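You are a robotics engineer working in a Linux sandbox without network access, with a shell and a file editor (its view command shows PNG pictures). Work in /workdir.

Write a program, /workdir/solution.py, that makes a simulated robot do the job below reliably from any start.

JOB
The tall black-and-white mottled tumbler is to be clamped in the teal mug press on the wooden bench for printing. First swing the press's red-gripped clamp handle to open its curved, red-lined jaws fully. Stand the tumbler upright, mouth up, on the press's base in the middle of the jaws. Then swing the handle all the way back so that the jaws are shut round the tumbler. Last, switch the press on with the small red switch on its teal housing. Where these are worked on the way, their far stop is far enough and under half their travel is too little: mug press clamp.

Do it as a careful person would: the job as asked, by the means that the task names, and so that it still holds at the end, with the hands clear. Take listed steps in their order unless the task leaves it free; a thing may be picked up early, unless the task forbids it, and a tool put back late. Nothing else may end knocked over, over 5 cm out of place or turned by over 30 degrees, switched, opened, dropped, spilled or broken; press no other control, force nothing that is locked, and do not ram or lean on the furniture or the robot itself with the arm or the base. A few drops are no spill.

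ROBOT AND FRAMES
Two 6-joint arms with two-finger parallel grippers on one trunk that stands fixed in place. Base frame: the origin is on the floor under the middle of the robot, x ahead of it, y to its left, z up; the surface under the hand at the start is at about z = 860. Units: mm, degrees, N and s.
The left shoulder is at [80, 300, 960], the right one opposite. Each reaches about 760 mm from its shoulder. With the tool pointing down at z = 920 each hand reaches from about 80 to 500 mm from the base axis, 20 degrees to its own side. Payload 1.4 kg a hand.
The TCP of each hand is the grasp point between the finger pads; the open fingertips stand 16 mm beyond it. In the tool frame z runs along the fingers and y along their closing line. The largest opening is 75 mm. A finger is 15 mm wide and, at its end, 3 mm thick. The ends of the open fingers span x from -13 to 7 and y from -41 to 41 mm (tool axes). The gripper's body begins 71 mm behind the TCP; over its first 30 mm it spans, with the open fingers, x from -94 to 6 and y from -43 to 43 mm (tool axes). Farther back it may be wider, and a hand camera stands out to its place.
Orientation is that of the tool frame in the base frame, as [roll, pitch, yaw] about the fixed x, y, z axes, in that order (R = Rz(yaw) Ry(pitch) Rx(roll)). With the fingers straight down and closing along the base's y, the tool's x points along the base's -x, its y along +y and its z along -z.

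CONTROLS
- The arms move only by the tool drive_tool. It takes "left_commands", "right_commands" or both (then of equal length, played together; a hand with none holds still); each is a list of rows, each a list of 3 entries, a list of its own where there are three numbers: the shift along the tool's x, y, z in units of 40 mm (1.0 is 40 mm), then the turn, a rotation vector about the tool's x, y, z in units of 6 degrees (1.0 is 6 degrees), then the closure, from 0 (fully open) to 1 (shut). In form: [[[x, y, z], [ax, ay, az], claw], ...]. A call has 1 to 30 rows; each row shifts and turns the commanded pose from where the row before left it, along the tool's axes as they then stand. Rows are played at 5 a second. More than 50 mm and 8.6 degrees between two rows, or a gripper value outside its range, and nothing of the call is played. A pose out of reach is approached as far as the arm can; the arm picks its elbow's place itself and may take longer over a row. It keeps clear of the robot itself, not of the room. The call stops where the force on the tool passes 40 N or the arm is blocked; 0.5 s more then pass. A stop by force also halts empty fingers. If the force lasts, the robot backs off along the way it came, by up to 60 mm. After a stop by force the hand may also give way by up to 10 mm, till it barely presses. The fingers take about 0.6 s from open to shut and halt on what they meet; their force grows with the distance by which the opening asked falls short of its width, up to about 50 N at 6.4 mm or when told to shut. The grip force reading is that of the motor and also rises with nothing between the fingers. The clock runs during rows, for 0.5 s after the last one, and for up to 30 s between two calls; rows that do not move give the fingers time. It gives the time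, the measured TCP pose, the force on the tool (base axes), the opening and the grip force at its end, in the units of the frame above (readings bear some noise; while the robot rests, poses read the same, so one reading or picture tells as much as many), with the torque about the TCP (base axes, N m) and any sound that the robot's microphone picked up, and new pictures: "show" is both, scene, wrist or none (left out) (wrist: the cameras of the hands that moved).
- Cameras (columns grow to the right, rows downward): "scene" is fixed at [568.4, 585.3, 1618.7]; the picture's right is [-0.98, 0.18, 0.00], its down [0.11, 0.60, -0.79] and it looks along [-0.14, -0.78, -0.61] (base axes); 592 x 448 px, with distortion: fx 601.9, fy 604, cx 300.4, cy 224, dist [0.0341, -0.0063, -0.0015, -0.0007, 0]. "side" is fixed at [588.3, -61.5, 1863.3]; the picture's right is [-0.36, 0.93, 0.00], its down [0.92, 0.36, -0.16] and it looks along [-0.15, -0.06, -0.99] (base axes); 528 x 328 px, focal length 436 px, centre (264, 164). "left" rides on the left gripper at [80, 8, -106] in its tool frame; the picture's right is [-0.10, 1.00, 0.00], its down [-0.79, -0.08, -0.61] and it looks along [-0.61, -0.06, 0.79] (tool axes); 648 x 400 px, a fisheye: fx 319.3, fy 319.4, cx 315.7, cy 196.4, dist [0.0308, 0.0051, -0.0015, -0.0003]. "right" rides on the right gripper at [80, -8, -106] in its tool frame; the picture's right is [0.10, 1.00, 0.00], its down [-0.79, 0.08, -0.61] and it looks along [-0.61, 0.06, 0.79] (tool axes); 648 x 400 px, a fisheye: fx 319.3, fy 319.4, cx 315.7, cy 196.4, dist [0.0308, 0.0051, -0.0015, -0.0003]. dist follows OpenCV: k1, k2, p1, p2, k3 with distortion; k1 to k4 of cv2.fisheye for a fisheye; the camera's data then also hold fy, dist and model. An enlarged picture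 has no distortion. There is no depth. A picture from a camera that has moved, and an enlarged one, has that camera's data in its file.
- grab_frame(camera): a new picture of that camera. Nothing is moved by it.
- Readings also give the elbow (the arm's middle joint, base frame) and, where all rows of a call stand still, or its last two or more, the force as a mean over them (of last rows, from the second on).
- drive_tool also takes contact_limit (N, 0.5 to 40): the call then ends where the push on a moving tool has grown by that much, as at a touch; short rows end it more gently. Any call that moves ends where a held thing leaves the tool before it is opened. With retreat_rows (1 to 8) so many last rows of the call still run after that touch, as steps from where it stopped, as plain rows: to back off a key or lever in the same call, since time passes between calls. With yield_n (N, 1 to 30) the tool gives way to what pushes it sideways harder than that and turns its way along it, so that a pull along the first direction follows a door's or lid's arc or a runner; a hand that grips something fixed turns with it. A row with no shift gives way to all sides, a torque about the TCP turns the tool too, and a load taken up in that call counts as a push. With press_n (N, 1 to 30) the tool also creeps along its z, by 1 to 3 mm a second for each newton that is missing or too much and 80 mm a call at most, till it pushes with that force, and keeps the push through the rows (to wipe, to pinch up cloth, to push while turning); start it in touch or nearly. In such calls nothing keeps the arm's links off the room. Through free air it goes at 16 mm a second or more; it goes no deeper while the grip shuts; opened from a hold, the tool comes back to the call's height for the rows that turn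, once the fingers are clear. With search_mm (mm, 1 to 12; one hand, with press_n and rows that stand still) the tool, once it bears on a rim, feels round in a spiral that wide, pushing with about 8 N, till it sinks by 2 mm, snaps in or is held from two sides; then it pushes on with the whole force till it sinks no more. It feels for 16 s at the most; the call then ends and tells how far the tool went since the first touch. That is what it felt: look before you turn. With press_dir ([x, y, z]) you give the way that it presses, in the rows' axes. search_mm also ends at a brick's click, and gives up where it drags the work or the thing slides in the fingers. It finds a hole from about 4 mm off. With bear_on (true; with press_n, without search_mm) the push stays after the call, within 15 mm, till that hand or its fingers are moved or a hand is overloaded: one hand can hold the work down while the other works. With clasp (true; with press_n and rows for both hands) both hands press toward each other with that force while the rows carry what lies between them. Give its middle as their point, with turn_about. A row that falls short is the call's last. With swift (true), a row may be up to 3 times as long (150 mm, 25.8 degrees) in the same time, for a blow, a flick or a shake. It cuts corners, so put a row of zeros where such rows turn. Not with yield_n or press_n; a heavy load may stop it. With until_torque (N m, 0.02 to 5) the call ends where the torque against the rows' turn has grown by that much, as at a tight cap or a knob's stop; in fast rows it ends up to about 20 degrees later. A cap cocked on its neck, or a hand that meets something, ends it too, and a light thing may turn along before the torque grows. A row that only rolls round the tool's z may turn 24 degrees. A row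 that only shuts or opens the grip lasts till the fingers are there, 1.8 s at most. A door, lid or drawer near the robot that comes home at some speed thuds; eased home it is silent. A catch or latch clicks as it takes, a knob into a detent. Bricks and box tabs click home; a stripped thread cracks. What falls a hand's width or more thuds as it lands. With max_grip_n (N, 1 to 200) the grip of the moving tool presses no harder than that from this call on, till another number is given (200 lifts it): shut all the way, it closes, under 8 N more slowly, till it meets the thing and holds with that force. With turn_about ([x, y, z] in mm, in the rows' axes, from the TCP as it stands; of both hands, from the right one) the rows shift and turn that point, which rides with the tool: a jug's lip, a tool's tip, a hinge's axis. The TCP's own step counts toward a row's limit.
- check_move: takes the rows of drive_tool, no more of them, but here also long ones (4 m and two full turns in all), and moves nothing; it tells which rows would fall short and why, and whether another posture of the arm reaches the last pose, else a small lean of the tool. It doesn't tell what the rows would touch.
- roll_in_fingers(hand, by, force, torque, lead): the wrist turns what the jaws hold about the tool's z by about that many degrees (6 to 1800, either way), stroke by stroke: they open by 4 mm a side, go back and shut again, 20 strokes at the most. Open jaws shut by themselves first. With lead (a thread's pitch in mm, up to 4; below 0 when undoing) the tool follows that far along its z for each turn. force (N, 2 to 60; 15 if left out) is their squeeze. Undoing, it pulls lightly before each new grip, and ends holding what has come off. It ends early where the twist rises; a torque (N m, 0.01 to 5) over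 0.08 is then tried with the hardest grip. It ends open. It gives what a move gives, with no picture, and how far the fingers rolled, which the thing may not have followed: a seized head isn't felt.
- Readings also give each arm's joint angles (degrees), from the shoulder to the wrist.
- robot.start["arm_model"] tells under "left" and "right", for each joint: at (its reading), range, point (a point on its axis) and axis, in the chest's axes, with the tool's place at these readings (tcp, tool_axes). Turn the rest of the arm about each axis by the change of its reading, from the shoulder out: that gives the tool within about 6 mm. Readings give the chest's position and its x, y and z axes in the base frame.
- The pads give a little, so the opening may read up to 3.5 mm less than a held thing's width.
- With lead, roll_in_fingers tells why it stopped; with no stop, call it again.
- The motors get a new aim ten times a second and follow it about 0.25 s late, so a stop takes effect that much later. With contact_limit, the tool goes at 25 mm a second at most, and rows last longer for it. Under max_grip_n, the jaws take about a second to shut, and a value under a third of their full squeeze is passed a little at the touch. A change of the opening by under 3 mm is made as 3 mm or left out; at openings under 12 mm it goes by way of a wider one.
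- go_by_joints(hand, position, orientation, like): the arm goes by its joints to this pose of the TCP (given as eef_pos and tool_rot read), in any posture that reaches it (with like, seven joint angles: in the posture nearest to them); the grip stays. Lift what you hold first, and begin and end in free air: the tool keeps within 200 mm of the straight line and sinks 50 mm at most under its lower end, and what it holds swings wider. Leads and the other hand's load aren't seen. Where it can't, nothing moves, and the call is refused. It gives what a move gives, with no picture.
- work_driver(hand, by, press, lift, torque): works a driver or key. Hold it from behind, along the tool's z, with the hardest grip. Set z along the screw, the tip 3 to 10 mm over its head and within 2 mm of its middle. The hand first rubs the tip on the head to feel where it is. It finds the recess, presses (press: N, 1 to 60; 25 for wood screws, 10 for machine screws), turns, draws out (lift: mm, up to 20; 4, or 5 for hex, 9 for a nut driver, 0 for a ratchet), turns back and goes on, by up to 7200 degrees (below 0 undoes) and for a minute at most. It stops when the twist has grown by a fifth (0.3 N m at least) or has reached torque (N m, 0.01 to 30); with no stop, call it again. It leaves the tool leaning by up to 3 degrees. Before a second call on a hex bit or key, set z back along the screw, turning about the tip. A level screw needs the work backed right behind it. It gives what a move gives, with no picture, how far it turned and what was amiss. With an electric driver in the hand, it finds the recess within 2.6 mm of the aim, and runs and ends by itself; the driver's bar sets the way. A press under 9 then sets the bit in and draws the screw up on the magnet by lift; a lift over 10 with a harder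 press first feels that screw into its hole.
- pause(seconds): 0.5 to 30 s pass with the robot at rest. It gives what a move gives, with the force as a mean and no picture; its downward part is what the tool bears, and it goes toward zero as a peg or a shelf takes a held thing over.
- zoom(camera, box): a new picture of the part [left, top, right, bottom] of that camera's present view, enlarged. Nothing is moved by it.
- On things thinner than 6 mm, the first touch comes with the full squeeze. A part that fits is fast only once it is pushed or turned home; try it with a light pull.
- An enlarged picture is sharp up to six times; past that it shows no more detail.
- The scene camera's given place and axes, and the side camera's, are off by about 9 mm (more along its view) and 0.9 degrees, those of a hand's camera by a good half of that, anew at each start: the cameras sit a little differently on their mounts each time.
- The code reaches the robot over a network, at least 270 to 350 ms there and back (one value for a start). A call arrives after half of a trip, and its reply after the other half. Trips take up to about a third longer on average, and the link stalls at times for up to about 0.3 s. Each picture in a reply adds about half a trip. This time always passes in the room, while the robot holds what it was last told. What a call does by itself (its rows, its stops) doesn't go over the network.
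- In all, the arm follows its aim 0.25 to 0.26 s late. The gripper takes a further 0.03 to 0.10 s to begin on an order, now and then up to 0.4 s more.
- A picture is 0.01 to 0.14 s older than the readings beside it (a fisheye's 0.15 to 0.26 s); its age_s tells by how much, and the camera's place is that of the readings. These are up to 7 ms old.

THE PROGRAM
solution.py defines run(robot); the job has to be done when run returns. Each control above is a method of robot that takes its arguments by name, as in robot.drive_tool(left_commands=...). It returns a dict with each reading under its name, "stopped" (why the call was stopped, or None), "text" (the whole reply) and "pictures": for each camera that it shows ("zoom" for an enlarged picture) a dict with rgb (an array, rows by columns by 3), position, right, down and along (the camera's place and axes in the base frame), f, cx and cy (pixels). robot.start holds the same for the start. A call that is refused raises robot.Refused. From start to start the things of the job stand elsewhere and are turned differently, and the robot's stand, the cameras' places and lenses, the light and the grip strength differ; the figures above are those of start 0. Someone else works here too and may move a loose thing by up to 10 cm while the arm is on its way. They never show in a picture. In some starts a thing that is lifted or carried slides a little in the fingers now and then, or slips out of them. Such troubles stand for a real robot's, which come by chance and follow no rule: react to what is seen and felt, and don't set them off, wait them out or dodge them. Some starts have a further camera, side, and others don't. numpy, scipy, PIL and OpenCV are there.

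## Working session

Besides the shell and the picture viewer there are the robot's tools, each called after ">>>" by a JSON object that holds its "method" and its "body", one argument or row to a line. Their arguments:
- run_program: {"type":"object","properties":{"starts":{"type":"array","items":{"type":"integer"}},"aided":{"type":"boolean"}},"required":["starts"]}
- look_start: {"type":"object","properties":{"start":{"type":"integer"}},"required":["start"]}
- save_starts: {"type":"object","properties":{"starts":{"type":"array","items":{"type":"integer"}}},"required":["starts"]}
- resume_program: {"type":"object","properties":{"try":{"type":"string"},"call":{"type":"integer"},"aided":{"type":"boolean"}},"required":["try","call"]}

Start 0 reads:
clock: 0.0
left_eef_pos: [396.9, 302.9, 886.9]
left_tool_rot: [179.5, 0.0, 180.0]
left_contact_force: [0.4, 0.9, 0.1]
left_torque: [-0.01, 0.01, -0.01]
left_opening: 75.1
left_gripper_force: 0.2
left_joint angles: [-0.2, 26.6, 0.0, 93.1, 60.3, 90.5, -0.3]
left_elbow: [197.8, 301.0, 1196.1]
right_eef_pos: [398.7, -300.8, 885.4]
right_tool_rot: [179.6, 0.5, 179.9]
right_contact_force: [0.0, 0.8, 0.2]
right_torque: [0.01, -0.03, 0.02]
right_opening: 75.1
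right_gripper_force: 0.1
right_joint angles: [-0.3, 26.6, 0.0, 93.2, 59.7, 89.6, -0.2]
right_elbow: [198.0, -301.0, 1196.1]
chest position: [0.0, -0.1, 959.7]
chest axes: [[1.0, 0.0, 0.0], [0.0, 1.0, 0.0], [0.0, 0.0, 1.0]]
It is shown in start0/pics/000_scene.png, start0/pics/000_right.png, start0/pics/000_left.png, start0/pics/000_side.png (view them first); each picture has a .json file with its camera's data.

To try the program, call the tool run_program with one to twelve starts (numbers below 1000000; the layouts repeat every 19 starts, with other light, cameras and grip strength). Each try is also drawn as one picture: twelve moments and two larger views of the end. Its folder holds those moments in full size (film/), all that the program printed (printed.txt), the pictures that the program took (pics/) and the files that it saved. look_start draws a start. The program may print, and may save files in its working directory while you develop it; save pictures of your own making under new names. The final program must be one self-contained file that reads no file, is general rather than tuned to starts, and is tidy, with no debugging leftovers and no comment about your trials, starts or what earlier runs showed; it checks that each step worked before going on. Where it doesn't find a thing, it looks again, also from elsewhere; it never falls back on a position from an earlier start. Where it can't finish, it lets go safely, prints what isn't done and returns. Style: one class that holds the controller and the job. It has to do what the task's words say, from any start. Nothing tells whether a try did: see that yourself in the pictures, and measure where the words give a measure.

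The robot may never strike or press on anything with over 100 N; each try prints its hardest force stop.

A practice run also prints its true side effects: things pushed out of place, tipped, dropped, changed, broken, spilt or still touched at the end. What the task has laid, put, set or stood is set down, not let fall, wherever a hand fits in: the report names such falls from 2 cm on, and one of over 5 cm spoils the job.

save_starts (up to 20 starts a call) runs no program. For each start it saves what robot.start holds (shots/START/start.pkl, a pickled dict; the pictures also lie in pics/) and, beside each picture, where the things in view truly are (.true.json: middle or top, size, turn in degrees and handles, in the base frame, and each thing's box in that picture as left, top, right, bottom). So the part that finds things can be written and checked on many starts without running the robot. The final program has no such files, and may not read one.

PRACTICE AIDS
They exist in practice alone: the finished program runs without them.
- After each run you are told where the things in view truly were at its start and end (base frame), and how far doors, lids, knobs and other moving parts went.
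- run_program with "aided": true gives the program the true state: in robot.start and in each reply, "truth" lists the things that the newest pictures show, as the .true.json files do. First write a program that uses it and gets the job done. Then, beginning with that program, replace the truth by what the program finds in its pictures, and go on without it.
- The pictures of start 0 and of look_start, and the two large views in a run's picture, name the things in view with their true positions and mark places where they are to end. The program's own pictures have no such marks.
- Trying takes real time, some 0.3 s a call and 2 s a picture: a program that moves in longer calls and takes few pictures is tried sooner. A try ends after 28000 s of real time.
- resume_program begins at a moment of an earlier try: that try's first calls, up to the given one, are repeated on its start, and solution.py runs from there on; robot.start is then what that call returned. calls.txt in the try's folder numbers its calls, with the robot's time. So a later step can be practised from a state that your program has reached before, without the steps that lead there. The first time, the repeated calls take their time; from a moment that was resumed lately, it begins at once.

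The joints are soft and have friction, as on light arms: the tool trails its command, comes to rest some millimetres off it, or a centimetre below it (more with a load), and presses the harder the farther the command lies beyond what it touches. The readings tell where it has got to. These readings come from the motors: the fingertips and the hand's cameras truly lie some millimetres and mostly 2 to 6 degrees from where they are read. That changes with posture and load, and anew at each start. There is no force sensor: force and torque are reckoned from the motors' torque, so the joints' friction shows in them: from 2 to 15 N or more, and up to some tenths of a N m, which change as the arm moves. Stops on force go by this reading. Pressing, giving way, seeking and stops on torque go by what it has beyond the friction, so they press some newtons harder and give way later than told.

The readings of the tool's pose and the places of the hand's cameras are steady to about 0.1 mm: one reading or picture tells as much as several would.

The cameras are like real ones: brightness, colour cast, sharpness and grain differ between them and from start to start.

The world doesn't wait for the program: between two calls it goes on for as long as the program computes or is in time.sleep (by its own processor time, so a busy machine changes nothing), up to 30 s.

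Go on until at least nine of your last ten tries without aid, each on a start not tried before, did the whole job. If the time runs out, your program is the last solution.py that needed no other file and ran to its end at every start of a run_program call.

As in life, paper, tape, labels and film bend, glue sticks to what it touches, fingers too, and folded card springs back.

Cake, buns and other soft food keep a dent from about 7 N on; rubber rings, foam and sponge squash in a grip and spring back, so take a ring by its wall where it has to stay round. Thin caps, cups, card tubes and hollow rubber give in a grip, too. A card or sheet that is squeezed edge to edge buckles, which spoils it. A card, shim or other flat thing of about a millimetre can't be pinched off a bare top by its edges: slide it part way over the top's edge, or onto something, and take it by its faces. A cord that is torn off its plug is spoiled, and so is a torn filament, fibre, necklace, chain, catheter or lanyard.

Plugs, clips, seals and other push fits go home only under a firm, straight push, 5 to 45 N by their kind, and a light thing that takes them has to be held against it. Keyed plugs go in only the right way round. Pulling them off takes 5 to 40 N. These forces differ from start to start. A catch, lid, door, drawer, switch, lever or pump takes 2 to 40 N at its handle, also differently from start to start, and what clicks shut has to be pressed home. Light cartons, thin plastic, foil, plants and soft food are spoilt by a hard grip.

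```bash
cd /workdir; ls -laR . | head -50; nproc; free -g; python3 -c "import numpy, scipy, cv2, PIL; print(numpy.__version__, scipy.__version__, cv2.__version__, PIL.__version__)"; python3 --version; pip list 2>/dev/null
```

```text
.:
total 16
drwxr-xr-x  4 agent agent 4096 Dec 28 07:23 .
drwxr-xr-x 22 root  root  4096 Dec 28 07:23 ..
drwxr-xr-x  2 agent agent 4096 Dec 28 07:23 pics
drwxr-xr-x  3 agent agent 4096 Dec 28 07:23 start0

./pics:
total 8
drwxr-xr-x 2 agent agent 4096 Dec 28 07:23 .
drwxr-xr-x 4 agent agent 4096 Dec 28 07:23 ..

./start0:
total 12
drwxr-xr-x 3 agent agent 4096 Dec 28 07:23 .
drwxr-xr-x 4 agent agent 4096 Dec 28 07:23 ..
drwxr-xr-x 2 agent agent 4096 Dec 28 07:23 pics

./start0/pics:
total 1420
drwxr-xr-x 2 agent agent   4096 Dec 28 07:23 .
drwxr-xr-x 3 agent agent   4096 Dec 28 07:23 ..
-rw-r--r-- 1 agent agent    271 Jan  1  1970 000_left.json
-rw-r--r-- 1 agent agent 370348 Jan  1  1970 000_left.png
-rw-r--r-- 1 agent agent    273 Jan  1  1970 000_right.json
-rw-r--r-- 1 agent agent 334754 Jan  1  1970 000_right.png
-rw-r--r-- 1 agent agent    275 Jan  1  1970 000_scene.json
-rw-r--r-- 1 agent agent 414547 Jan  1  1970 000_scene.png
-rw-r--r-- 1 agent agent    196 Jan  1  1970 000_side.json
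-rw-r--r-- 1 agent agent 301605 Jan  1  1970 000_side.png
2
               total        used        free      shared  buff/cache   available
Mem:               3           0           3           0           0           3
Swap:              0           0           0
2.3.5 1.16.1 4.12.0 12.3.0
Python 3.13.15
```

View /workdir/start0/pics/000_scene.png

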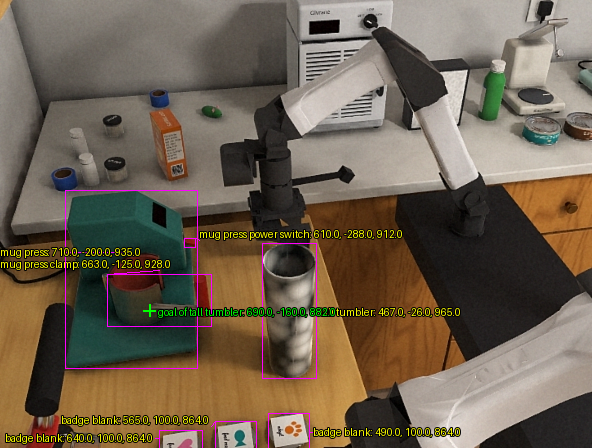

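View /workdir/start0/pics/000_side.png

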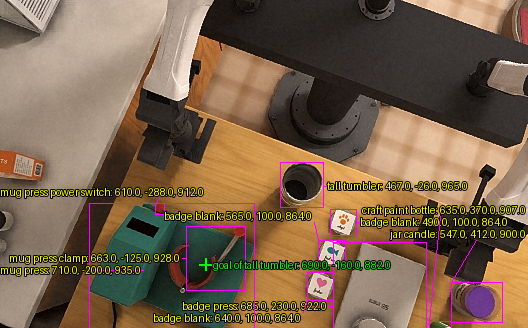

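View /workdir/start0/pics/000_left.png

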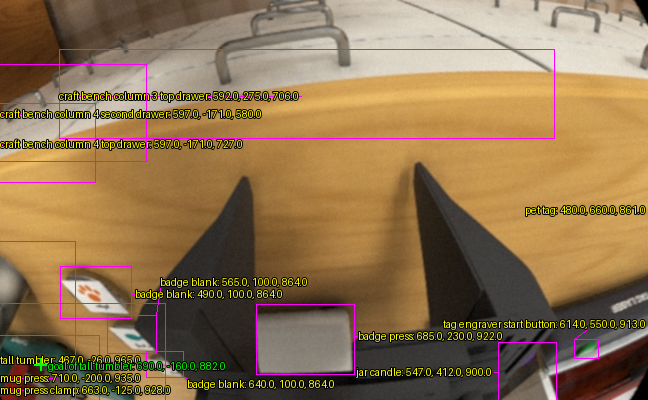

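View /workdir/start0/pics/000_right.png

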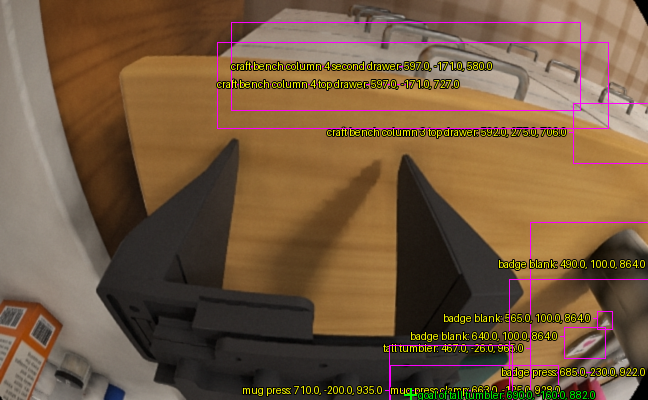

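>>> {"method": "save_starts", "body": {
  "starts": [0,1,2,3,4,5,6,7,8,9,10,11,12,13,14,15,16,17,18]
}}

```text
shots/0: start.pkl, pics/000_scene.true.json, pics/000_right.true.json, pics/000_left.true.json, pics/000_side.true.json
shots/1: start.pkl, pics/000_scene.true.json, pics/000_right.true.json, pics/000_left.true.json, pics/000_side.true.json
shots/2: start.pkl, pics/000_scene.true.json, pics/000_right.true.json, pics/000_left.true.json, pics/000_side.true.json
shots/3: start.pkl, pics/000_scene.true.json, pics/000_right.true.json, pics/000_left.true.json, pics/000_side.true.json
shots/4: start.pkl, pics/000_scene.true.json, pics/000_right.true.json, pics/000_left.true.json, pics/000_side.true.json
shots/5: start.pkl, pics/000_scene.true.json, pics/000_right.true.json, pics/000_left.true.json, pics/000_side.true.json
shots/6: start.pkl, pics/000_scene.true.json, pics/000_right.true.json, pics/000_left.true.json, pics/000_side.true.json
shots/7: start.pkl, pics/000_scene.true.json, pics/000_right.true.json, pics/000_left.true.json, pics/000_side.true.json
shots/8: start.pkl, pics/000_scene.true.json, pics/000_right.true.json, pics/000_left.true.json, pics/000_side.true.json
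shots/9: start.pkl, pics/000_scene.true.json, pics/000_right.true.json, pics/000_left.true.json, pics/000_side.true.json
shots/10: start.pkl, pics/000_scene.true.json, pics/000_right.true.json, pics/000_left.true.json, pics/000_side.true.json
shots/11: start.pkl, pics/000_scene.true.json, pics/000_right.true.json, pics/000_left.true.json, pics/000_side.true.json
shots/12: start.pkl, pics/000_scene.true.json, pics/000_right.true.json, pics/000_left.true.json, pics/000_side.true.json
shots/13: start.pkl, pics/000_scene.true.json, pics/000_right.true.json, pics/000_left.true.json, pics/000_side.true.json
shots/14: start.pkl, pics/000_scene.true.json, pics/000_right.true.json, pics/000_left.true.json, pics/000_side.true.json
shots/15: start.pkl, pics/000_scene.true.json, pics/000_right.true.json, pics/000_left.true.json, pics/000_side.true.json
shots/16: start.pkl, pics/000_scene.true.json, pics/000_right.true.json, pics/000_left.true.json, pics/000_side.true.json
shots/17: start.pkl, pics/000_scene.true.json, pics/000_right.true.json, pics/000_left.true.json, pics/000_side.true.json
shots/18: start.pkl, pics/000_scene.true.json, pics/000_right.true.json, pics/000_left.true.json, pics/000_side.true.json
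```

```bash
cd /workdir; cat start0/pics/*.json; ls shots shots/0 shots/0/pics
```

```text
{"position": [317.1, 309.5, 993.3], "right": [0.0986, 0.995, 0.0099], "down": [0.7867, -0.084, 0.6116], "along": [0.6095, -0.0525, -0.7911], "f": 319.3, "cx": 315.7, "cy": 196.4, "fy": 319.4, "dist": [0.0308, 0.0051, -0.0015, -0.0003], "model": "fisheye", "age_s": 0.185}{"position": [318.3, -309.6, 990.7], "right": [-0.0956, 0.9954, 0.0069], "down": [0.7823, 0.0709, 0.6189], "along": [0.6155, 0.0646, -0.7854], "f": 319.3, "cx": 315.7, "cy": 196.4, "fy": 319.4, "dist": [0.0308, 0.0051, -0.0015, -0.0003], "model": "fisheye", "age_s": 0.177}{"position": [568.4, 585.3, 1618.7], "right": [-0.9839, 0.1786, 0.0], "down": [0.1093, 0.6023, -0.7908], "along": [-0.1412, -0.778, -0.6121], "f": 601.9, "cx": 300.4, "cy": 224.0, "fy": 604.0, "dist": [0.0341, -0.0063, -0.0015, -0.0007, 0], "model": "radial", "age_s": 0.048}{"position": [588.3, -61.5, 1863.3], "right": [-0.3607, 0.9327, 0.0], "down": [0.9199, 0.3558, -0.1646], "along": [-0.1535, -0.0594, -0.9864], "f": 435.6, "cx": 264.0, "cy": 164.0, "age_s": 0.081}shots:
0
1
10
11
12
13
14
15
16
17
18
2
3
4
5
6
7
8
9

shots/0:
pics
start.pkl

shots/0/pics:
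000_left.json
000_left.png
000_left.true.json
000_right.json
000_right.png
000_right.true.json
000_scene.json
000_scene.png
000_scene.true.json
000_side.json
000_side.png
000_side.true.json
```

```bash
cd /workdir; cat shots/0/pics/000_scene.true.json; echo; cat shots/0/pics/000_side.true.json; echo; python3 -c "
import pickle,pprint
d=pickle.load(open('shots/0/start.pkl','rb'))
for k,v in d.items():
    if k=='pictures':
        for c,p in v.items(): print(c,{a:(b.shape if a=='rgb' else b) for a,b in p.items()})
    else: print(k, v)
"
```

```text
{"time_s": 0.0, "things": [{"name": "mug press clamp", "centre": [663.0, -125.0, 928.0], "handles": [[593.0, -105.0, 960.0]], "moves": "turns", "axis": [0.0, 0.0, -1.0], "pivot": [742.0, -169.0, 860.0], "now": 0.0, "shut_open": [0.0, 40.0], "box": [107, 274, 211, 326]}, {"name": "tall tumbler", "centre": [467.0, -26.0, 965.0], "size": [74.0, 74.0, 210.0], "yaw": -40.0, "tilt": 0, "foot_top_z": [860.0, 1070.0], "box": [262, 243, 316, 378]}, {"name": "mug press cuff", "top": [690.0, -160.0, 882.0], "size": [96.0, 96.0], "yaw": -90.0}, {"name": "mug press power switch", "centre": [610.0, -288.0, 912.0], "handles": [[605.0, -288.0, 910.0]], "moves": "turns", "axis": [0.0, 1.0, 0.0], "pivot": [620.0, -288.0, 916.0], "now": -0.0, "shut_open": [0.0, 44.0], "box": [184, 238, 195, 247]}, {"name": "jar candle", "centre": [547.0, 412.0, 900.0], "size": [72.0, 72.0, 80.0], "yaw": -12.0, "tilt": 0, "foot_top_z": [860.0, 940.0]}, {"name": "badge blank", "centre": [490.0, 100.0, 864.0], "size": [58.0, 58.0, 8.0], "yaw": 90.0, "tilt": 0, "foot_top_z": [860.0, 868.0], "box": [268, 413, 309, 452]}, {"name": "craft paint bottle", "centre": [635.0, 370.0, 907.0], "size": [34.0, 32.0, 95.0], "yaw": -160.0, "tilt": 0, "foot_top_z": [860.0, 955.0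]}, {"name": "badge blank", "centre": [565.0, 100.0, 864.0], "size": [58.0, 58.0, 8.0], "yaw": 90.0, "tilt": 0, "foot_top_z": [860.0, 868.0], "box": [215, 421, 256, 454]}, {"name": "craft bench column 3 top drawer", "centre": [592.0, 275.0, 706.0], "handles": [[358.0, 275.0, 730.0]], "moves": "slides", "axis": [-1.0, 0.0, 0.0], "now": 0.0, "shut_open": [0.0, 410.0]}, {"name": "craft bench column 4 top drawer", "centre": [597.0, -171.0, 727.0], "handles": [[358.0, -171.0, 749.0]], "moves": "slides", "axis": [-1.0, 0.0, 0.0], "now": 0.0, "shut_open": [0.0, 410.0]}, {"name": "badge press", "centre": [685.0, 230.0, 922.0], "size": [150.0, 340.0, 125.0], "yaw": -90.0, "tilt": 0, "foot_top_z": [860.0, 985.0]}, {"name": "badge blank", "centre": [640.0, 100.0, 864.0], "size": [58.0, 58.0, 8.0], "yaw": 90.0, "tilt": 0, "foot_top_z": [860.0, 868.0], "box": [159, 430, 202, 454]}, {"name": "mug press", "centre": [710.0, -200.0, 935.0], "size": [270.0, 200.0, 150.0], "yaw": -90.0, "tilt": 0, "foot_top_z": [860.0, 1010.0], "box": [65, 190, 197, 368]}, {"name": "tag engraver start button", "centre": [614.0, 550.0, 913.0], "handles": [[614.0, 550.0, 916.0]], "moves": "slides", "axis": [0.0, 0.0, -1.0], "now": -0.0, "shut_open": [0.0, 3.0]}, {"name": "pet tag", "centre": [480.0, 660.0, 861.0], "size": [38.0, 38.0, 3.0], "yaw": -90.0, "tilt": 0, "foot_top_z": [860.0, 863.0]}, {"name": "craft bench column 4 second drawer", "centre": [597.0, -171.0, 580.0], "handles": [[358.0, -171.0, 602.0]], "moves": "slides", "axis": [-1.0, 0.0, 0.0], "now": 0.0, "shut_open": [0.0, 410.0]}]}
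{"time_s": 0.0, "things": [{"name": "mug press clamp", "centre": [663.0, -125.0, 928.0], "handles": [[593.0, -105.0, 960.0]], "moves": "turns", "axis": [0.0, 0.0, -1.0], "pivot": [742.0, -169.0, 860.0], "now": 0.0, "shut_open": [0.0, 40.0], "box": [186, 226, 245, 290]}, {"name": "tall tumbler", "centre": [467.0, -26.0, 965.0], "size": [74.0, 74.0, 210.0], "yaw": -40.0, "tilt": 0, "foot_top_z": [860.0, 1070.0], "box": [280, 162, 323, 207]}, {"name": "mug press cuff", "top": [690.0, -160.0, 882.0], "size": [96.0, 96.0], "yaw": -90.0}, {"name": "mug press power switch", "centre": [610.0, -288.0, 912.0], "handles": [[605.0, -288.0, 910.0]], "moves": "turns", "axis": [0.0, 1.0, 0.0], "pivot": [620.0, -288.0, 916.0], "now": -0.0, "shut_open": [0.0, 44.0], "box": [155, 203, 164, 214]}, {"name": "jar candle", "centre": [547.0, 412.0, 900.0], "size": [72.0, 72.0, 80.0], "yaw": -12.0, "tilt": 0, "foot_top_z": [860.0, 940.0], "box": [451, 282, 502, 322]}, {"name": "badge blank", "centre": [490.0, 100.0, 864.0], "size": [58.0, 58.0, 8.0], "yaw": 90.0, "tilt": 0, "foot_top_z": [860.0, 868.0], "box": [330, 209, 356, 235]}, {"name": "craft paint bottle", "centre": [635.0, 370.0, 907.0], "size": [34.0, 32.0, 95.0], "yaw": -160.0, "tilt": 0, "foot_top_z": [860.0, 955.0], "box": [429, 321, 451, 328]}, {"name": "badge blank", "centre": [565.0, 100.0, 864.0], "size": [58.0, 58.0, 8.0], "yaw": 90.0, "tilt": 0, "foot_top_z": [860.0, 868.0], "box": [318, 240, 345, 267]}, {"name": "craft bench column 3 top drawer", "centre": [592.0, 275.0, 706.0], "handles": [[358.0, 275.0, 730.0]], "moves": "slides", "axis": [-1.0, 0.0, 0.0], "now": 0.0, "shut_open": [0.0, 410.0]}, {"name": "craft bench column 4 top drawer", "centre": [597.0, -171.0, 727.0], "handles": [[358.0, -171.0, 749.0]], "moves": "slides",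 "axis": [-1.0, 0.0, 0.0], "now": 0.0, "shut_open": [0.0, 410.0]}, {"name": "badge press", "centre": [685.0, 230.0, 922.0], "size": [150.0, 340.0, 125.0], "yaw": -90.0, "tilt": 0, "foot_top_z": [860.0, 985.0], "box": [333, 242, 426, 328]}, {"name": "badge blank", "centre": [640.0, 100.0, 864.0], "size": [58.0, 58.0, 8.0], "yaw": 90.0, "tilt": 0, "foot_top_z": [860.0, 868.0], "box": [307, 272, 333, 300]}, {"name": "mug press", "centre": [710.0, -200.0, 935.0], "size": [270.0, 200.0, 150.0], "yaw": -90.0, "tilt": 0, "foot_top_z": [860.0, 1010.0], "box": [89, 203, 254, 328]}, {"name": "tag engraver start button", "centre": [614.0, 550.0, 913.0], "handles": [[614.0, 550.0, 916.0]], "moves": "slides", "axis": [0.0, 0.0, -1.0], "now": -0.0, "shut_open": [0.0, 3.0]}, {"name": "pet tag", "centre": [480.0, 660.0, 861.0], "size": [38.0, 38.0, 3.0], "yaw": -90.0, "tilt": 0, "foot_top_z": [860.0, 863.0]}, {"name": "craft bench column 4 second drawer", "centre": [597.0, -171.0, 580.0], "handles": [[358.0, -171.0, 602.0]], "moves": "slides", "axis": [-1.0, 0.0, 0.0], "now": 0.0, "shut_open": [0.0, 410.0]}]}
stopped None
text clock: 0.0
left_eef_pos: [396.9, 302.9, 886.9]
left_tool_rot: [179.5, 0.0, 180.0]
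left_contact_force: [0.4, 0.9, 0.1]
left_torque: [-0.01, 0.01, -0.01]
left_opening: 75.1
left_gripper_force: 0.2
left_joint angles: [-0.2, 26.6, 0.0, 93.1, 60.3, 90.5, -0.3]
left_elbow: [197.8, 301.0, 1196.1]
right_eef_pos: [398.7, -300.8, 885.4]
right_tool_rot: [179.6, 0.5, 179.9]
right_contact_force: [0.0, 0.8, 0.2]
right_torque: [0.01, -0.03, 0.02]
right_opening: 75.1
right_gripper_force: 0.1
right_joint angles: [-0.3, 26.6, 0.0, 93.2, 59.7, 89.6, -0.2]
right_elbow: [198.0, -301.0, 1196.1]
chest position: [0.0, -0.1, 959.7]
chest axes: [[1.0, 0.0, 0.0], [0.0, 1.0, 0.0], [0.0, 0.0, 1.0]]
clock 0.0
left_eef_pos [396.9, 302.9, 886.9]
left_tool_rot [179.5, 0.0, 180.0]
left_contact_force [0.4, 0.9, 0.1]
left_torque [-0.01, 0.01, -0.01]
left_opening 75.1
left_gripper_force 0.2
left_joint angles [-0.2, 26.6, 0.0, 93.1, 60.3, 90.5, -0.3]
left_elbow [197.8, 301.0, 1196.1]
right_eef_pos [398.7, -300.8, 885.4]
right_tool_rot [179.6, 0.5, 179.9]
right_contact_force [0.0, 0.8, 0.2]
right_torque [0.01, -0.03, 0.02]
right_opening 75.1
right_gripper_force 0.1
right_joint angles [-0.3, 26.6, 0.0, 93.2, 59.7, 89.6, -0.2]
right_elbow [198.0, -301.0, 1196.1]
chest position [0.0, -0.1, 959.7]
chest axes [[1.0, 0.0, 0.0], [0.0, 1.0, 0.0], [0.0, 0.0, 1.0]]
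scene {'position': array([ 568.4,  585.3, 1618.7]), 'right': array([-0.9839,  0.1786,  0.    ]), 'down': array([ 0.1093,  0.6023, -0.7908]), 'along': array([-0.1412, -0.778 , -0.6121]), 'f': 601.9, 'cx': 300.4, 'cy': 224.0, 'fy': 604.0, 'dist': array([ 0.0341, -0.0063, -0.0015, -0.0007,  0.    ]), 'model': 'radial', 'age_s': 0.048, 'rgb': (448, 592, 3)}
right {'position': array([ 318.3, -309.6,  990.7]), 'right': array([-0.0956,  0.9954,  0.0069]), 'down': array([0.7823, 0.0709, 0.6189]), 'along': array([ 0.6155,  0.0646, -0.7854]), 'f': 319.3, 'cx': 315.7, 'cy': 196.4, 'fy': 319.4, 'dist': array([ 0.0308,  0.0051, -0.0015, -0.0003]), 'model': 'fisheye', 'age_s': 0.177, 'rgb': (400, 648, 3)}
left {'position': array([317.1, 309.5, 993.3]), 'right': array([0.0986, 0.995 , 0.0099]), 'down': array([ 0.7867, -0.084 ,  0.6116]), 'along': array([ 0.6095, -0.0525, -0.7911]), 'f': 319.3, 'cx': 315.7, 'cy': 196.4, 'fy': 319.4, 'dist': array([ 0.0308,  0.0051, -0.0015, -0.0003]), 'model': 'fisheye', 'age_s': 0.185, 'rgb': (400, 648, 3)}
side {'position': array([ 588.3,  -61.5, 1863.3]), 'right': array([-0.3607,  0.9327,  0.    ]), 'down': array([ 0.9199,  0.3558, -0.1646]), 'along': array([-0.1535, -0.0594, -0.9864]), 'f': 435.6, 'cx': 264.0, 'cy': 164.0, 'age_s': 0.081, 'rgb': (328, 528, 3)}
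arm_model {'left': {'at': [-0.22, 26.58, 0.0, 93.05, 60.32, 90.49, -0.26], 'range': [[-148.0, 173.0], [-88.0, 118.0], [0.0, 0.0], [2.0, 175.0], [-88.0, 88.0], [2.0, 178.0], [-118.0, 118.0]], 'point': [[60.0, 300.0, -40.9], [80.0, 300.1, 0.0], [80.0, 300.1, 0.0], [198.1, 300.5, 236.1], [440.8, 301.5, 167.1], [480.3, 301.6, 93.1], [440.8, 301.8, 57.8]], 'axis': [[0.0, 0.0, -1.0], [-0.0039, 1.0, 0.0], [0.0, 0.0, 0.0], [-0.0039, 1.0, 0.0], [-0.0039, 1.0, 0.0], [1.0, 0.0039, 0.0008], [-0.0008, -0.0085, 1.0]], 'slides': [False, False, False, False, False, False, False], 'tcp': [396.9, 302.9, -73.2], 'tool_axes': [[-1.0, 0.0006, -0.0008], [0.0006, 1.0, 0.0085], [0.0008, 0.0085, -1.0]]}, 'right': {'at': [-0.29, 26.61, 0.0, 93.2, 59.7, 89.64, -0.2], 'range': [[-148.0, 173.0], [-88.0, 118.0], [0.0, 0.0], [2.0, 175.0], [-88.0, 88.0], [2.0, 178.0], [-118.0, 118.0]], 'point': [[60.0, -300.0, -40.9], [80.0, -300.1, 0.0], [80.0, -300.1, 0.0], [198.3, -300.7, 236.0], [440.7, -301.9, 166.3], [480.8, -302.1, 92.6], [441.6, -301.7, 57.0]], 'axis': [[0.0, 0.0, 1.0], [0.0051, 1.0, 0.0], [0.0, 0.0, 0.0], [0.0051, 1.0, 0.0], [0.0051, 1.0, 0.0], [-1.0, 0.0051, -0.0084], [0.0084, 0.0062, -0.9999]], 'slides': [False, False, False, False, False, False, False], 'tcp': [398.7, -300.8, -74.4], 'tool_axes': [[-1.0, 0.0015, -0.0084], [0.0015, 1.0, 0.0062], [0.0084, 0.0062, -0.9999]]}}
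```

```bash
cd /workdir; cat > /tmp/summ.py <<'E'
import json,glob,pickle,sys
for s in range(19):
    T={}
    for f in glob.glob(f'shots/{s}/pics/*.true.json'):
        for t in json.load(open(f))['things']:
            T.setdefault(t['name'],t)
    d=pickle.load(open(f'shots/{s}/start.pkl','rb'))
    print('==',s,list(d['pictures']), 'L',d['left_eef_pos'],'R',d['right_eef_pos'],d['chest position'], d['pictures']['scene']['position'],d['pictures']['scene']['rgb'].shape)
    for n in ['mug press','mug press clamp','mug press cuff','mug press power switch','tall tumbler']:
        t=dict(T.get(n,{})); t.pop('box',None); t.pop('name',None); print('  ',n,t)
E
python3 /tmp/summ.py
python3 - <<'E'
from PIL import Image
import numpy as np
for k in range(2):
    ims=[Image.open(f'/workdir/shots/{s}/pics/000_scene.png').convert('RGB') for s in range(k*10,min(19,k*10+10))]
    W=Image.new('RGB',(640*3,480*4))
    for i,im in enumerate(ims): W.paste(im,((i%3)*640,(i//3)*480))
    W.save(f'/tmp/scenes{k}.png')
E
```

```text
== 0 ['scene', 'right', 'left', 'side'] L [396.9, 302.9, 886.9] R [398.7, -300.8, 885.4] [0.0, -0.1, 959.7] [ 568.4  585.3 1618.7] (448, 592, 3)
   mug press {'centre': [710.0, -200.0, 935.0], 'size': [270.0, 200.0, 150.0], 'yaw': -90.0, 'tilt': 0, 'foot_top_z': [860.0, 1010.0]}
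   mug press clamp {'centre': [663.0, -125.0, 928.0], 'handles': [[593.0, -105.0, 960.0]], 'moves': 'turns', 'axis': [0.0, 0.0, -1.0], 'pivot': [742.0, -169.0, 860.0], 'now': 0.0, 'shut_open': [0.0, 40.0]}
   mug press cuff {'top': [690.0, -160.0, 882.0], 'size': [96.0, 96.0], 'yaw': -90.0}
   mug press power switch {'centre': [610.0, -288.0, 912.0], 'handles': [[605.0, -288.0, 910.0]], 'moves': 'turns', 'axis': [0.0, 1.0, 0.0], 'pivot': [620.0, -288.0, 916.0], 'now': -0.0, 'shut_open': [0.0, 44.0]}
   tall tumbler {'centre': [467.0, -26.0, 965.0], 'size': [74.0, 74.0, 210.0], 'yaw': -40.0, 'tilt': 0, 'foot_top_z': [860.0, 1070.0]}
== 1 ['scene', 'right', 'left', 'side'] L [400.1, 302.3, 887.1] R [378.9, -411.6, 885.9] [-0.0, 0.1, 960.0] [ 625.  -572.8 1694.8] (448, 592, 3)
   mug press {'centre': [660.0, -200.0, 935.0], 'size': [270.0, 200.0, 150.0], 'yaw': -90.0, 'tilt': 0, 'foot_top_z': [860.0, 1010.0]}
   mug press clamp {'centre': [613.0, -125.0, 928.0], 'handles': [[543.0, -105.0, 960.0]], 'moves': 'turns', 'axis': [0.0, 0.0, -1.0], 'pivot': [692.0, -169.0, 860.0], 'now': 0.0, 'shut_open': [0.0, 40.0]}
   mug press cuff {'top': [640.0, -160.0, 882.0], 'size': [96.0, 96.0], 'yaw': -90.0}
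   mug press power switch {'centre': [560.0, -288.0, 912.0], 'handles': [[555.0, -288.0, 910.0]], 'moves': 'turns', 'axis': [0.0, 1.0, 0.0], 'pivot': [570.0, -288.0, 916.0], 'now': -0.0, 'shut_open': [0.0, 44.0]}
   tall tumbler {'centre': [458.0, -238.0, 965.0], 'size': [74.0, 74.0, 210.0], 'yaw': 12.0, 'tilt': 0, 'foot_top_z': [860.0, 1070.0]}
== 2 ['scene', 'right', 'left', 'side'] L [399.6, 302.6, 886.6] R [395.4, -300.7, 885.3] [0.1, 0.1, 960.0] [ 711.9 -380.9 1728.4] (448, 592, 3)
   mug press {'centre': [660.0, -200.0, 935.0], 'size': [270.0, 200.0, 150.0], 'yaw': -90.0, 'tilt': 0, 'foot_top_z': [860.0, 1010.0]}
   mug press clamp {'centre': [613.0, -125.0, 928.0], 'handles': [[543.0, -105.0, 960.0]], 'moves': 'turns', 'axis': [0.0, 0.0, -1.0], 'pivot': [692.0, -169.0, 860.0], 'now': 0.0, 'shut_open': [0.0, 40.0]}
   mug press cuff {'top': [640.0, -160.0, 882.0], 'size': [96.0, 96.0], 'yaw': -90.0}
   mug press power switch {'centre': [560.0, -288.0, 912.0], 'handles': [[555.0, -288.0, 910.0]], 'moves': 'turns', 'axis': [0.0, 1.0, 0.0], 'pivot': [570.0, -288.0, 916.0], 'now': -0.0, 'shut_open': [0.0, 44.0]}
   tall tumbler {'centre': [374.0, -159.0, 965.0], 'size': [74.0, 74.0, 210.0], 'yaw': -113.0, 'tilt': 0, 'foot_top_z': [860.0, 1070.0]}
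== 3 ['scene', 'right', 'left', 'side'] L [400.0, 300.1, 886.5] R [399.0, -300.8, 885.6] [-0.1, 0.0, 959.9] [ 376.5  499.1 1700.6] (448, 592, 3)
   mug press {'centre': [660.0, -200.0, 935.0], 'size': [270.0, 200.0, 150.0], 'yaw': -90.0, 'tilt': 0, 'foot_top_z': [860.0, 1010.0]}
   mug press clamp {'centre': [613.0, -125.0, 928.0], 'handles': [[543.0, -105.0, 960.0]], 'moves': 'turns', 'axis': [0.0, 0.0, -1.0], 'pivot': [692.0, -169.0, 860.0], 'now': 0.0, 'shut_open': [0.0, 40.0]}
   mug press cuff {'top': [640.0, -160.0, 882.0], 'size': [96.0, 96.0], 'yaw': -90.0}
   mug press power switch {'centre': [560.0, -288.0, 912.0], 'handles': [[555.0, -288.0, 910.0]], 'moves': 'turns', 'axis': [0.0, 1.0, 0.0], 'pivot': [570.0, -288.0, 916.0], 'now': -0.0, 'shut_open': [0.0, 44.0]}
   tall tumbler {'centre': [408.0, -142.0, 965.0], 'size': [74.0, 74.0, 210.0], 'yaw': 105.0, 'tilt': 0, 'foot_top_z': [860.0, 1070.0]}
== 4 ['scene', 'right', 'left', 'side'] L [397.7, 297.9, 886.5] R [394.6, -300.6, 885.3] [0.0, 0.1, 960.0] [ 568.6 -671.1 1495.4] (448, 592, 3)
   mug press {'centre': [710.0, -200.0, 935.0], 'size': [270.0, 200.0, 150.0], 'yaw': -90.0, 'tilt': 0, 'foot_top_z': [860.0, 1010.0]}
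   mug press clamp {'centre': [663.0, -125.0, 928.0], 'handles': [[593.0, -105.0, 960.0]], 'moves': 'turns', 'axis': [0.0, 0.0, -1.0], 'pivot': [742.0, -169.0, 860.0], 'now': 0.0, 'shut_open': [0.0, 40.0]}
   mug press cuff {'top': [690.0, -160.0, 882.0], 'size': [96.0, 96.0], 'yaw': -90.0}
   mug press power switch {'centre': [610.0, -288.0, 912.0], 'handles': [[605.0, -288.0, 910.0]], 'moves': 'turns', 'axis': [0.0, 1.0, 0.0], 'pivot': [620.0, -288.0, 916.0], 'now': -0.0, 'shut_open': [0.0, 44.0]}
   tall tumbler {'centre': [534.0, -149.0, 965.0], 'size': [74.0, 74.0, 210.0], 'yaw': -153.0, 'tilt': 0, 'foot_top_z': [860.0, 1070.0]}
== 5 ['scene', 'right', 'left', 'side'] L [397.3, 300.1, 885.8] R [379.0, -409.5, 885.7] [0.1, 0.0, 960.1] [ 484.5  453.7 1719.4] (448, 592, 3)
   mug press {'centre': [660.0, -200.0, 935.0], 'size': [270.0, 200.0, 150.0], 'yaw': -90.0, 'tilt': 0, 'foot_top_z': [860.0, 1010.0]}
   mug press clamp {'centre': [613.0, -125.0, 928.0], 'handles': [[543.0, -105.0, 960.0]], 'moves': 'turns', 'axis': [0.0, 0.0, -1.0], 'pivot': [692.0, -169.0, 860.0], 'now': 0.0, 'shut_open': [0.0, 40.0]}
   mug press cuff {'top': [640.0, -160.0, 882.0], 'size': [96.0, 96.0], 'yaw': -90.0}
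   mug press power switch {'centre': [560.0, -288.0, 912.0], 'handles': [[555.0, -288.0, 910.0]], 'moves': 'turns', 'axis': [0.0, 1.0, 0.0], 'pivot': [570.0, -288.0, 916.0], 'now': -0.0, 'shut_open': [0.0, 44.0]}
   tall tumbler {'centre': [412.0, -239.0, 965.0], 'size': [74.0, 74.0, 210.0], 'yaw': -113.0, 'tilt': 0, 'foot_top_z': [860.0, 1070.0]}
== 6 ['scene', 'right', 'left', 'side'] L [398.7, 301.3, 886.4] R [379.5, -406.6, 885.4] [-0.1, 0.1, 960.0] [ 453.8  728.7 1948.4] (448, 592, 3)
   mug press {'centre': [660.0, -200.0, 935.0], 'size': [270.0, 200.0, 150.0], 'yaw': -90.0, 'tilt': 0, 'foot_top_z': [860.0, 1010.0]}
   mug press clamp {'centre': [613.0, -125.0, 928.0], 'handles': [[543.0, -105.0, 960.0]], 'moves': 'turns', 'axis': [0.0, 0.0, -1.0], 'pivot': [692.0, -169.0, 860.0], 'now': 0.0, 'shut_open': [0.0, 40.0]}
   mug press cuff {'top': [640.0, -160.0, 882.0], 'size': [96.0, 96.0], 'yaw': -90.0}
   mug press power switch {'centre': [560.0, -288.0, 912.0], 'handles': [[555.0, -288.0, 910.0]], 'moves': 'turns', 'axis': [0.0, 1.0, 0.0], 'pivot': [570.0, -288.0, 916.0], 'now': -0.0, 'shut_open': [0.0, 44.0]}
   tall tumbler {'centre': [394.0, -223.0, 965.0], 'size': [74.0, 74.0, 210.0], 'yaw': -47.0, 'tilt': 0, 'foot_top_z': [860.0, 1070.0]}
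== 7 ['scene', 'right', 'left', 'side'] L [398.5, 297.8, 886.9] R [397.4, -300.6, 885.4] [-0.1, -0.1, 960.0] [  -3.2  811.4 2301.9] (448, 592, 3)
   mug press {'centre': [660.0, -200.0, 935.0], 'size': [270.0, 200.0, 150.0], 'yaw': -90.0, 'tilt': 0, 'foot_top_z': [860.0, 1010.0]}
   mug press clamp {'centre': [613.0, -125.0, 928.0], 'handles': [[543.0, -105.0, 960.0]], 'moves': 'turns', 'axis': [0.0, 0.0, -1.0], 'pivot': [692.0, -169.0, 860.0], 'now': 0.0, 'shut_open': [0.0, 40.0]}
   mug press cuff {'top': [640.0, -160.0, 882.0], 'size': [96.0, 96.0], 'yaw': -90.0}
   mug press power switch {'centre': [560.0, -288.0, 912.0], 'handles': [[555.0, -288.0, 910.0]], 'moves': 'turns', 'axis': [0.0, 1.0, 0.0], 'pivot': [570.0, -288.0, 916.0], 'now': -0.0, 'shut_open': [0.0, 44.0]}
   tall tumbler {'centre': [454.0, -72.0, 965.0], 'size': [74.0, 74.0, 210.0], 'yaw': -96.0, 'tilt': 0, 'foot_top_z': [860.0, 1070.0]}
== 8 ['scene', 'right', 'left', 'side'] L [397.3, 302.8, 885.1] R [399.3, -303.0, 886.1] [-0.0, -0.0, 960.0] [ 731.   676.2 1947.5] (448, 592, 3)
   mug press {'centre': [660.0, -200.0, 935.0], 'size': [270.0, 200.0, 150.0], 'yaw': -90.0, 'tilt': 0, 'foot_top_z': [860.0, 1010.0]}
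   mug press clamp {'centre': [613.0, -125.0, 928.0], 'handles': [[543.0, -105.0, 960.0]], 'moves': 'turns', 'axis': [0.0, 0.0, -1.0], 'pivot': [692.0, -169.0, 860.0], 'now': 0.0, 'shut_open': [0.0, 40.0]}
   mug press cuff {'top': [640.0, -160.0, 882.0], 'size': [96.0, 96.0], 'yaw': -90.0}
   mug press power switch {'centre': [560.0, -288.0, 912.0], 'handles': [[555.0, -288.0, 910.0]], 'moves': 'turns', 'axis': [0.0, 1.0, 0.0], 'pivot': [570.0, -288.0, 916.0], 'now': -0.0, 'shut_open': [0.0, 44.0]}
   tall tumbler {'centre': [479.0, -192.0, 965.0], 'size': [74.0, 74.0, 210.0], 'yaw': 36.0, 'tilt': 0, 'foot_top_z': [860.0, 1070.0]}
== 9 ['scene', 'right', 'left', 'side'] L [397.7, 300.1, 893.0] R [498.8, -302.0, 891.6] [0.1, -0.1, 960.1] [ 351.2 -548.8 1658.3] (448, 592, 3)
   mug press {'centre': [710.0, -200.0, 935.0], 'size': [270.0, 200.0, 150.0], 'yaw': -90.0, 'tilt': 0, 'foot_top_z': [860.0, 1010.0]}
   mug press clamp {'centre': [663.0, -125.0, 928.0], 'handles': [[593.0, -105.0, 960.0]], 'moves': 'turns', 'axis': [0.0, 0.0, -1.0], 'pivot': [742.0, -169.0, 860.0], 'now': 0.0, 'shut_open': [0.0, 40.0]}
   mug press cuff {'top': [690.0, -160.0, 882.0], 'size': [96.0, 96.0], 'yaw': -90.0}
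   mug press power switch {'centre': [610.0, -288.0, 912.0], 'handles': [[605.0, -288.0, 910.0]], 'moves': 'turns', 'axis': [0.0, 1.0, 0.0], 'pivot': [620.0, -288.0, 916.0], 'now': -0.0, 'shut_open': [0.0, 44.0]}
   tall tumbler {'centre': [440.0, -239.0, 965.0], 'size': [74.0, 74.0, 210.0], 'yaw': 79.0, 'tilt': 0, 'foot_top_z': [860.0, 1070.0]}
== 10 ['scene', 'right', 'left', 'side'] L [396.4, 302.8, 887.1] R [398.1, -300.4, 885.9] [-0.1, 0.1, 959.9] [ 453.7  643.7 1585.4] (448, 592, 3)
   mug press {'centre': [660.0, -200.0, 935.0], 'size': [270.0, 200.0, 150.0], 'yaw': -90.0, 'tilt': 0, 'foot_top_z': [860.0, 1010.0]}
   mug press clamp {'centre': [613.0, -125.0, 928.0], 'handles': [[543.0, -105.0, 960.0]], 'moves': 'turns', 'axis': [0.0, 0.0, -1.0], 'pivot': [692.0, -169.0, 860.0], 'now': 0.0, 'shut_open': [0.0, 40.0]}
   mug press cuff {'top': [640.0, -160.0, 882.0], 'size': [96.0, 96.0], 'yaw': -90.0}
   mug press power switch {'centre': [560.0, -288.0, 912.0], 'handles': [[555.0, -288.0, 910.0]], 'moves': 'turns', 'axis': [0.0, 1.0, 0.0], 'pivot': [570.0, -288.0, 916.0], 'now': -0.0, 'shut_open': [0.0, 44.0]}
   tall tumbler {'centre': [359.0, -179.0, 965.0], 'size': [74.0, 74.0, 210.0], 'yaw': -27.0, 'tilt': 0, 'foot_top_z': [860.0, 1070.0]}
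== 11 ['scene', 'right', 'left', 'side'] L [398.6, 297.7, 887.4] R [398.2, -300.9, 885.7] [0.1, -0.1, 960.0] [ 321.4 -730.9 1942. ] (448, 592, 3)
   mug press {'centre': [660.0, -200.0, 935.0], 'size': [270.0, 200.0, 150.0], 'yaw': -90.0, 'tilt': 0, 'foot_top_z': [860.0, 1010.0]}
   mug press clamp {'centre': [613.0, -125.0, 928.0], 'handles': [[543.0, -105.0, 960.0]], 'moves': 'turns', 'axis': [0.0, 0.0, -1.0], 'pivot': [692.0, -169.0, 860.0], 'now': 0.0, 'shut_open': [0.0, 40.0]}
   mug press cuff {'top': [640.0, -160.0, 882.0], 'size': [96.0, 96.0], 'yaw': -90.0}
   mug press power switch {'centre': [560.0, -288.0, 912.0], 'handles': [[555.0, -288.0, 910.0]], 'moves': 'turns', 'axis': [0.0, 1.0, 0.0], 'pivot': [570.0, -288.0, 916.0], 'now': -0.0, 'shut_open': [0.0, 44.0]}
   tall tumbler {'centre': [443.0, -168.0, 965.0], 'size': [74.0, 74.0, 210.0], 'yaw': 64.0, 'tilt': 0, 'foot_top_z': [860.0, 1070.0]}
== 12 ['scene', 'right', 'left', 'side'] L [397.2, 301.4, 885.9] R [398.0, -299.8, 885.3] [0.1, 0.1, 959.8] [ 687.9 -560.3 1595.3] (448, 592, 3)
   mug press {'centre': [660.0, -200.0, 935.0], 'size': [270.0, 200.0, 150.0], 'yaw': -90.0, 'tilt': 0, 'foot_top_z': [860.0, 1010.0]}
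   mug press clamp {'centre': [613.0, -125.0, 928.0], 'handles': [[543.0, -105.0, 960.0]], 'moves': 'turns', 'axis': [0.0, 0.0, -1.0], 'pivot': [692.0, -169.0, 860.0], 'now': 0.0, 'shut_open': [0.0, 40.0]}
   mug press cuff {'top': [640.0, -160.0, 882.0], 'size': [96.0, 96.0], 'yaw': -90.0}
   mug press power switch {'centre': [560.0, -288.0, 912.0], 'handles': [[555.0, -288.0, 910.0]], 'moves': 'turns', 'axis': [0.0, 1.0, 0.0], 'pivot': [570.0, -288.0, 916.0], 'now': -0.0, 'shut_open': [0.0, 44.0]}
   tall tumbler {'centre': [393.0, -64.0, 965.0], 'size': [74.0, 74.0, 210.0], 'yaw': 149.0, 'tilt': 0, 'foot_top_z': [860.0, 1070.0]}
== 13 ['scene', 'right', 'left', 'side'] L [397.7, 303.5, 886.0] R [396.9, -300.4, 885.2] [-0.0, 0.0, 960.1] [ 574.3  521.  1680.1] (448, 592, 3)
   mug press {'centre': [710.0, -200.0, 935.0], 'size': [270.0, 200.0, 150.0], 'yaw': -90.0, 'tilt': 0, 'foot_top_z': [860.0, 1010.0]}
   mug press clamp {'centre': [663.0, -125.0, 928.0], 'handles': [[593.0, -105.0, 960.0]], 'moves': 'turns', 'axis': [0.0, 0.0, -1.0], 'pivot': [742.0, -169.0, 860.0], 'now': 0.0, 'shut_open': [0.0, 40.0]}
   mug press cuff {'top': [690.0, -160.0, 882.0], 'size': [96.0, 96.0], 'yaw': -90.0}
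   mug press power switch {'centre': [610.0, -288.0, 912.0], 'handles': [[605.0, -288.0, 910.0]], 'moves': 'turns', 'axis': [0.0, 1.0, 0.0], 'pivot': [620.0, -288.0, 916.0], 'now': -0.0, 'shut_open': [0.0, 44.0]}
   tall tumbler {'centre': [460.0, -138.0, 965.0], 'size': [74.0, 74.0, 210.0], 'yaw': 58.0, 'tilt': 0, 'foot_top_z': [860.0, 1070.0]}
== 14 ['scene', 'right', 'left', 'side'] L [398.5, 299.6, 886.0] R [396.1, -302.7, 885.1] [0.3, 0.2, 960.0] [ 819.7 -601.7 1987.8] (448, 592, 3)
   mug press {'centre': [710.0, -200.0, 935.0], 'size': [270.0, 200.0, 150.0], 'yaw': -90.0, 'tilt': 0, 'foot_top_z': [860.0, 1010.0]}
   mug press clamp {'centre': [663.0, -125.0, 928.0], 'handles': [[593.0, -105.0, 960.0]], 'moves': 'turns', 'axis': [0.0, 0.0, -1.0], 'pivot': [742.0, -169.0, 860.0], 'now': 0.0, 'shut_open': [0.0, 40.0]}
   mug press cuff {'top': [690.0, -160.0, 882.0], 'size': [96.0, 96.0], 'yaw': -90.0}
   mug press power switch {'centre': [610.0, -288.0, 912.0], 'handles': [[605.0, -288.0, 910.0]], 'moves': 'turns', 'axis': [0.0, 1.0, 0.0], 'pivot': [620.0, -288.0, 916.0], 'now': -0.0, 'shut_open': [0.0, 44.0]}
   tall tumbler {'centre': [502.0, -140.0, 965.0], 'size': [74.0, 74.0, 210.0], 'yaw': 3.0, 'tilt': 0, 'foot_top_z': [860.0, 1070.0]}
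== 15 ['scene', 'right', 'left', 'side'] L [397.8, 301.0, 886.4] R [399.2, -300.7, 885.8] [0.1, 0.1, 960.0] [ 677.4 -881.8 1764.5] (448, 592, 3)
   mug press {'centre': [660.0, -200.0, 935.0], 'size': [270.0, 200.0, 150.0], 'yaw': -90.0, 'tilt': 0, 'foot_top_z': [860.0, 1010.0]}
   mug press clamp {'centre': [613.0, -125.0, 928.0], 'handles': [[543.0, -105.0, 960.0]], 'moves': 'turns', 'axis': [0.0, 0.0, -1.0], 'pivot': [692.0, -169.0, 860.0], 'now': 0.0, 'shut_open': [0.0, 40.0]}
   mug press cuff {'top': [640.0, -160.0, 882.0], 'size': [96.0, 96.0], 'yaw': -90.0}
   mug press power switch {'centre': [560.0, -288.0, 912.0], 'handles': [[555.0, -288.0, 910.0]], 'moves': 'turns', 'axis': [0.0, 1.0, 0.0], 'pivot': [570.0, -288.0, 916.0], 'now': -0.0, 'shut_open': [0.0, 44.0]}
   tall tumbler {'centre': [486.0, -130.0, 965.0], 'size': [74.0, 74.0, 210.0], 'yaw': -13.0, 'tilt': 0, 'foot_top_z': [860.0, 1070.0]}
== 16 ['scene', 'right', 'left', 'side'] L [399.1, 297.9, 887.0] R [394.0, -302.4, 885.1] [0.0, 0.0, 960.1] [ 675.5 -636.7 1992.1] (448, 592, 3)
   mug press {'centre': [660.0, -200.0, 935.0], 'size': [270.0, 200.0, 150.0], 'yaw': -90.0, 'tilt': 0, 'foot_top_z': [860.0, 1010.0]}
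   mug press clamp {'centre': [613.0, -125.0, 928.0], 'handles': [[543.0, -105.0, 960.0]], 'moves': 'turns', 'axis': [0.0, 0.0, -1.0], 'pivot': [692.0, -169.0, 860.0], 'now': 0.0, 'shut_open': [0.0, 40.0]}
   mug press cuff {'top': [640.0, -160.0, 882.0], 'size': [96.0, 96.0], 'yaw': -90.0}
   mug press power switch {'centre': [560.0, -288.0, 912.0], 'handles': [[555.0, -288.0, 910.0]], 'moves': 'turns', 'axis': [0.0, 1.0, 0.0], 'pivot': [570.0, -288.0, 916.0], 'now': -0.0, 'shut_open': [0.0, 44.0]}
   tall tumbler {'centre': [443.0, -192.0, 965.0], 'size': [74.0, 74.0, 210.0], 'yaw': -81.0, 'tilt': 0, 'foot_top_z': [860.0, 1070.0]}
== 17 ['scene', 'right', 'left', 'side'] L [398.1, 302.4, 885.7] R [306.6, -300.3, 884.2] [0.0, 0.0, 959.9] [ 587.4 -492.3 1690.3] (448, 592, 3)
   mug press {'centre': [660.0, -200.0, 935.0], 'size': [270.0, 200.0, 150.0], 'yaw': -90.0, 'tilt': 0, 'foot_top_z': [860.0, 1010.0]}
   mug press clamp {'centre': [613.0, -125.0, 928.0], 'handles': [[543.0, -105.0, 960.0]], 'moves': 'turns', 'axis': [0.0, 0.0, -1.0], 'pivot': [692.0, -169.0, 860.0], 'now': 0.0, 'shut_open': [0.0, 40.0]}
   mug press cuff {'top': [640.0, -160.0, 882.0], 'size': [96.0, 96.0], 'yaw': -90.0}
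   mug press power switch {'centre': [560.0, -288.0, 912.0], 'handles': [[555.0, -288.0, 910.0]], 'moves': 'turns', 'axis': [0.0, 1.0, 0.0], 'pivot': [570.0, -288.0, 916.0], 'now': -0.0, 'shut_open': [0.0, 44.0]}
   tall tumbler {'centre': [478.0, -211.0, 965.0], 'size': [74.0, 74.0, 210.0], 'yaw': -47.0, 'tilt': 0, 'foot_top_z': [860.0, 1070.0]}
== 18 ['scene', 'right', 'left', 'side'] L [396.8, 299.7, 885.0] R [305.1, -300.4, 884.1] [-0.0, -0.2, 959.8] [ 777.1 -524.9 1643.7] (448, 592, 3)
   mug press {}
   mug press clamp {'centre': [663.0, -125.0, 928.0], 'handles': [[593.0, -105.0, 960.0]], 'moves': 'turns', 'axis': [0.0, 0.0, -1.0], 'pivot': [742.0, -169.0, 860.0], 'now': 0.0, 'shut_open': [0.0, 40.0]}
   mug press cuff {'top': [690.0, -160.0, 882.0], 'size': [96.0, 96.0], 'yaw': -90.0}
   mug press power switch {'centre': [610.0, -288.0, 912.0], 'handles': [[605.0, -288.0, 910.0]], 'moves': 'turns', 'axis': [0.0, 1.0, 0.0], 'pivot': [620.0, -288.0, 916.0], 'now': -0.0, 'shut_open': [0.0, 44.0]}
   tall tumbler {'centre': [551.0, -236.0, 965.0], 'size': [74.0, 74.0, 210.0], 'yaw': 177.0, 'tilt': 0, 'foot_top_z': [860.0, 1070.0]}
```

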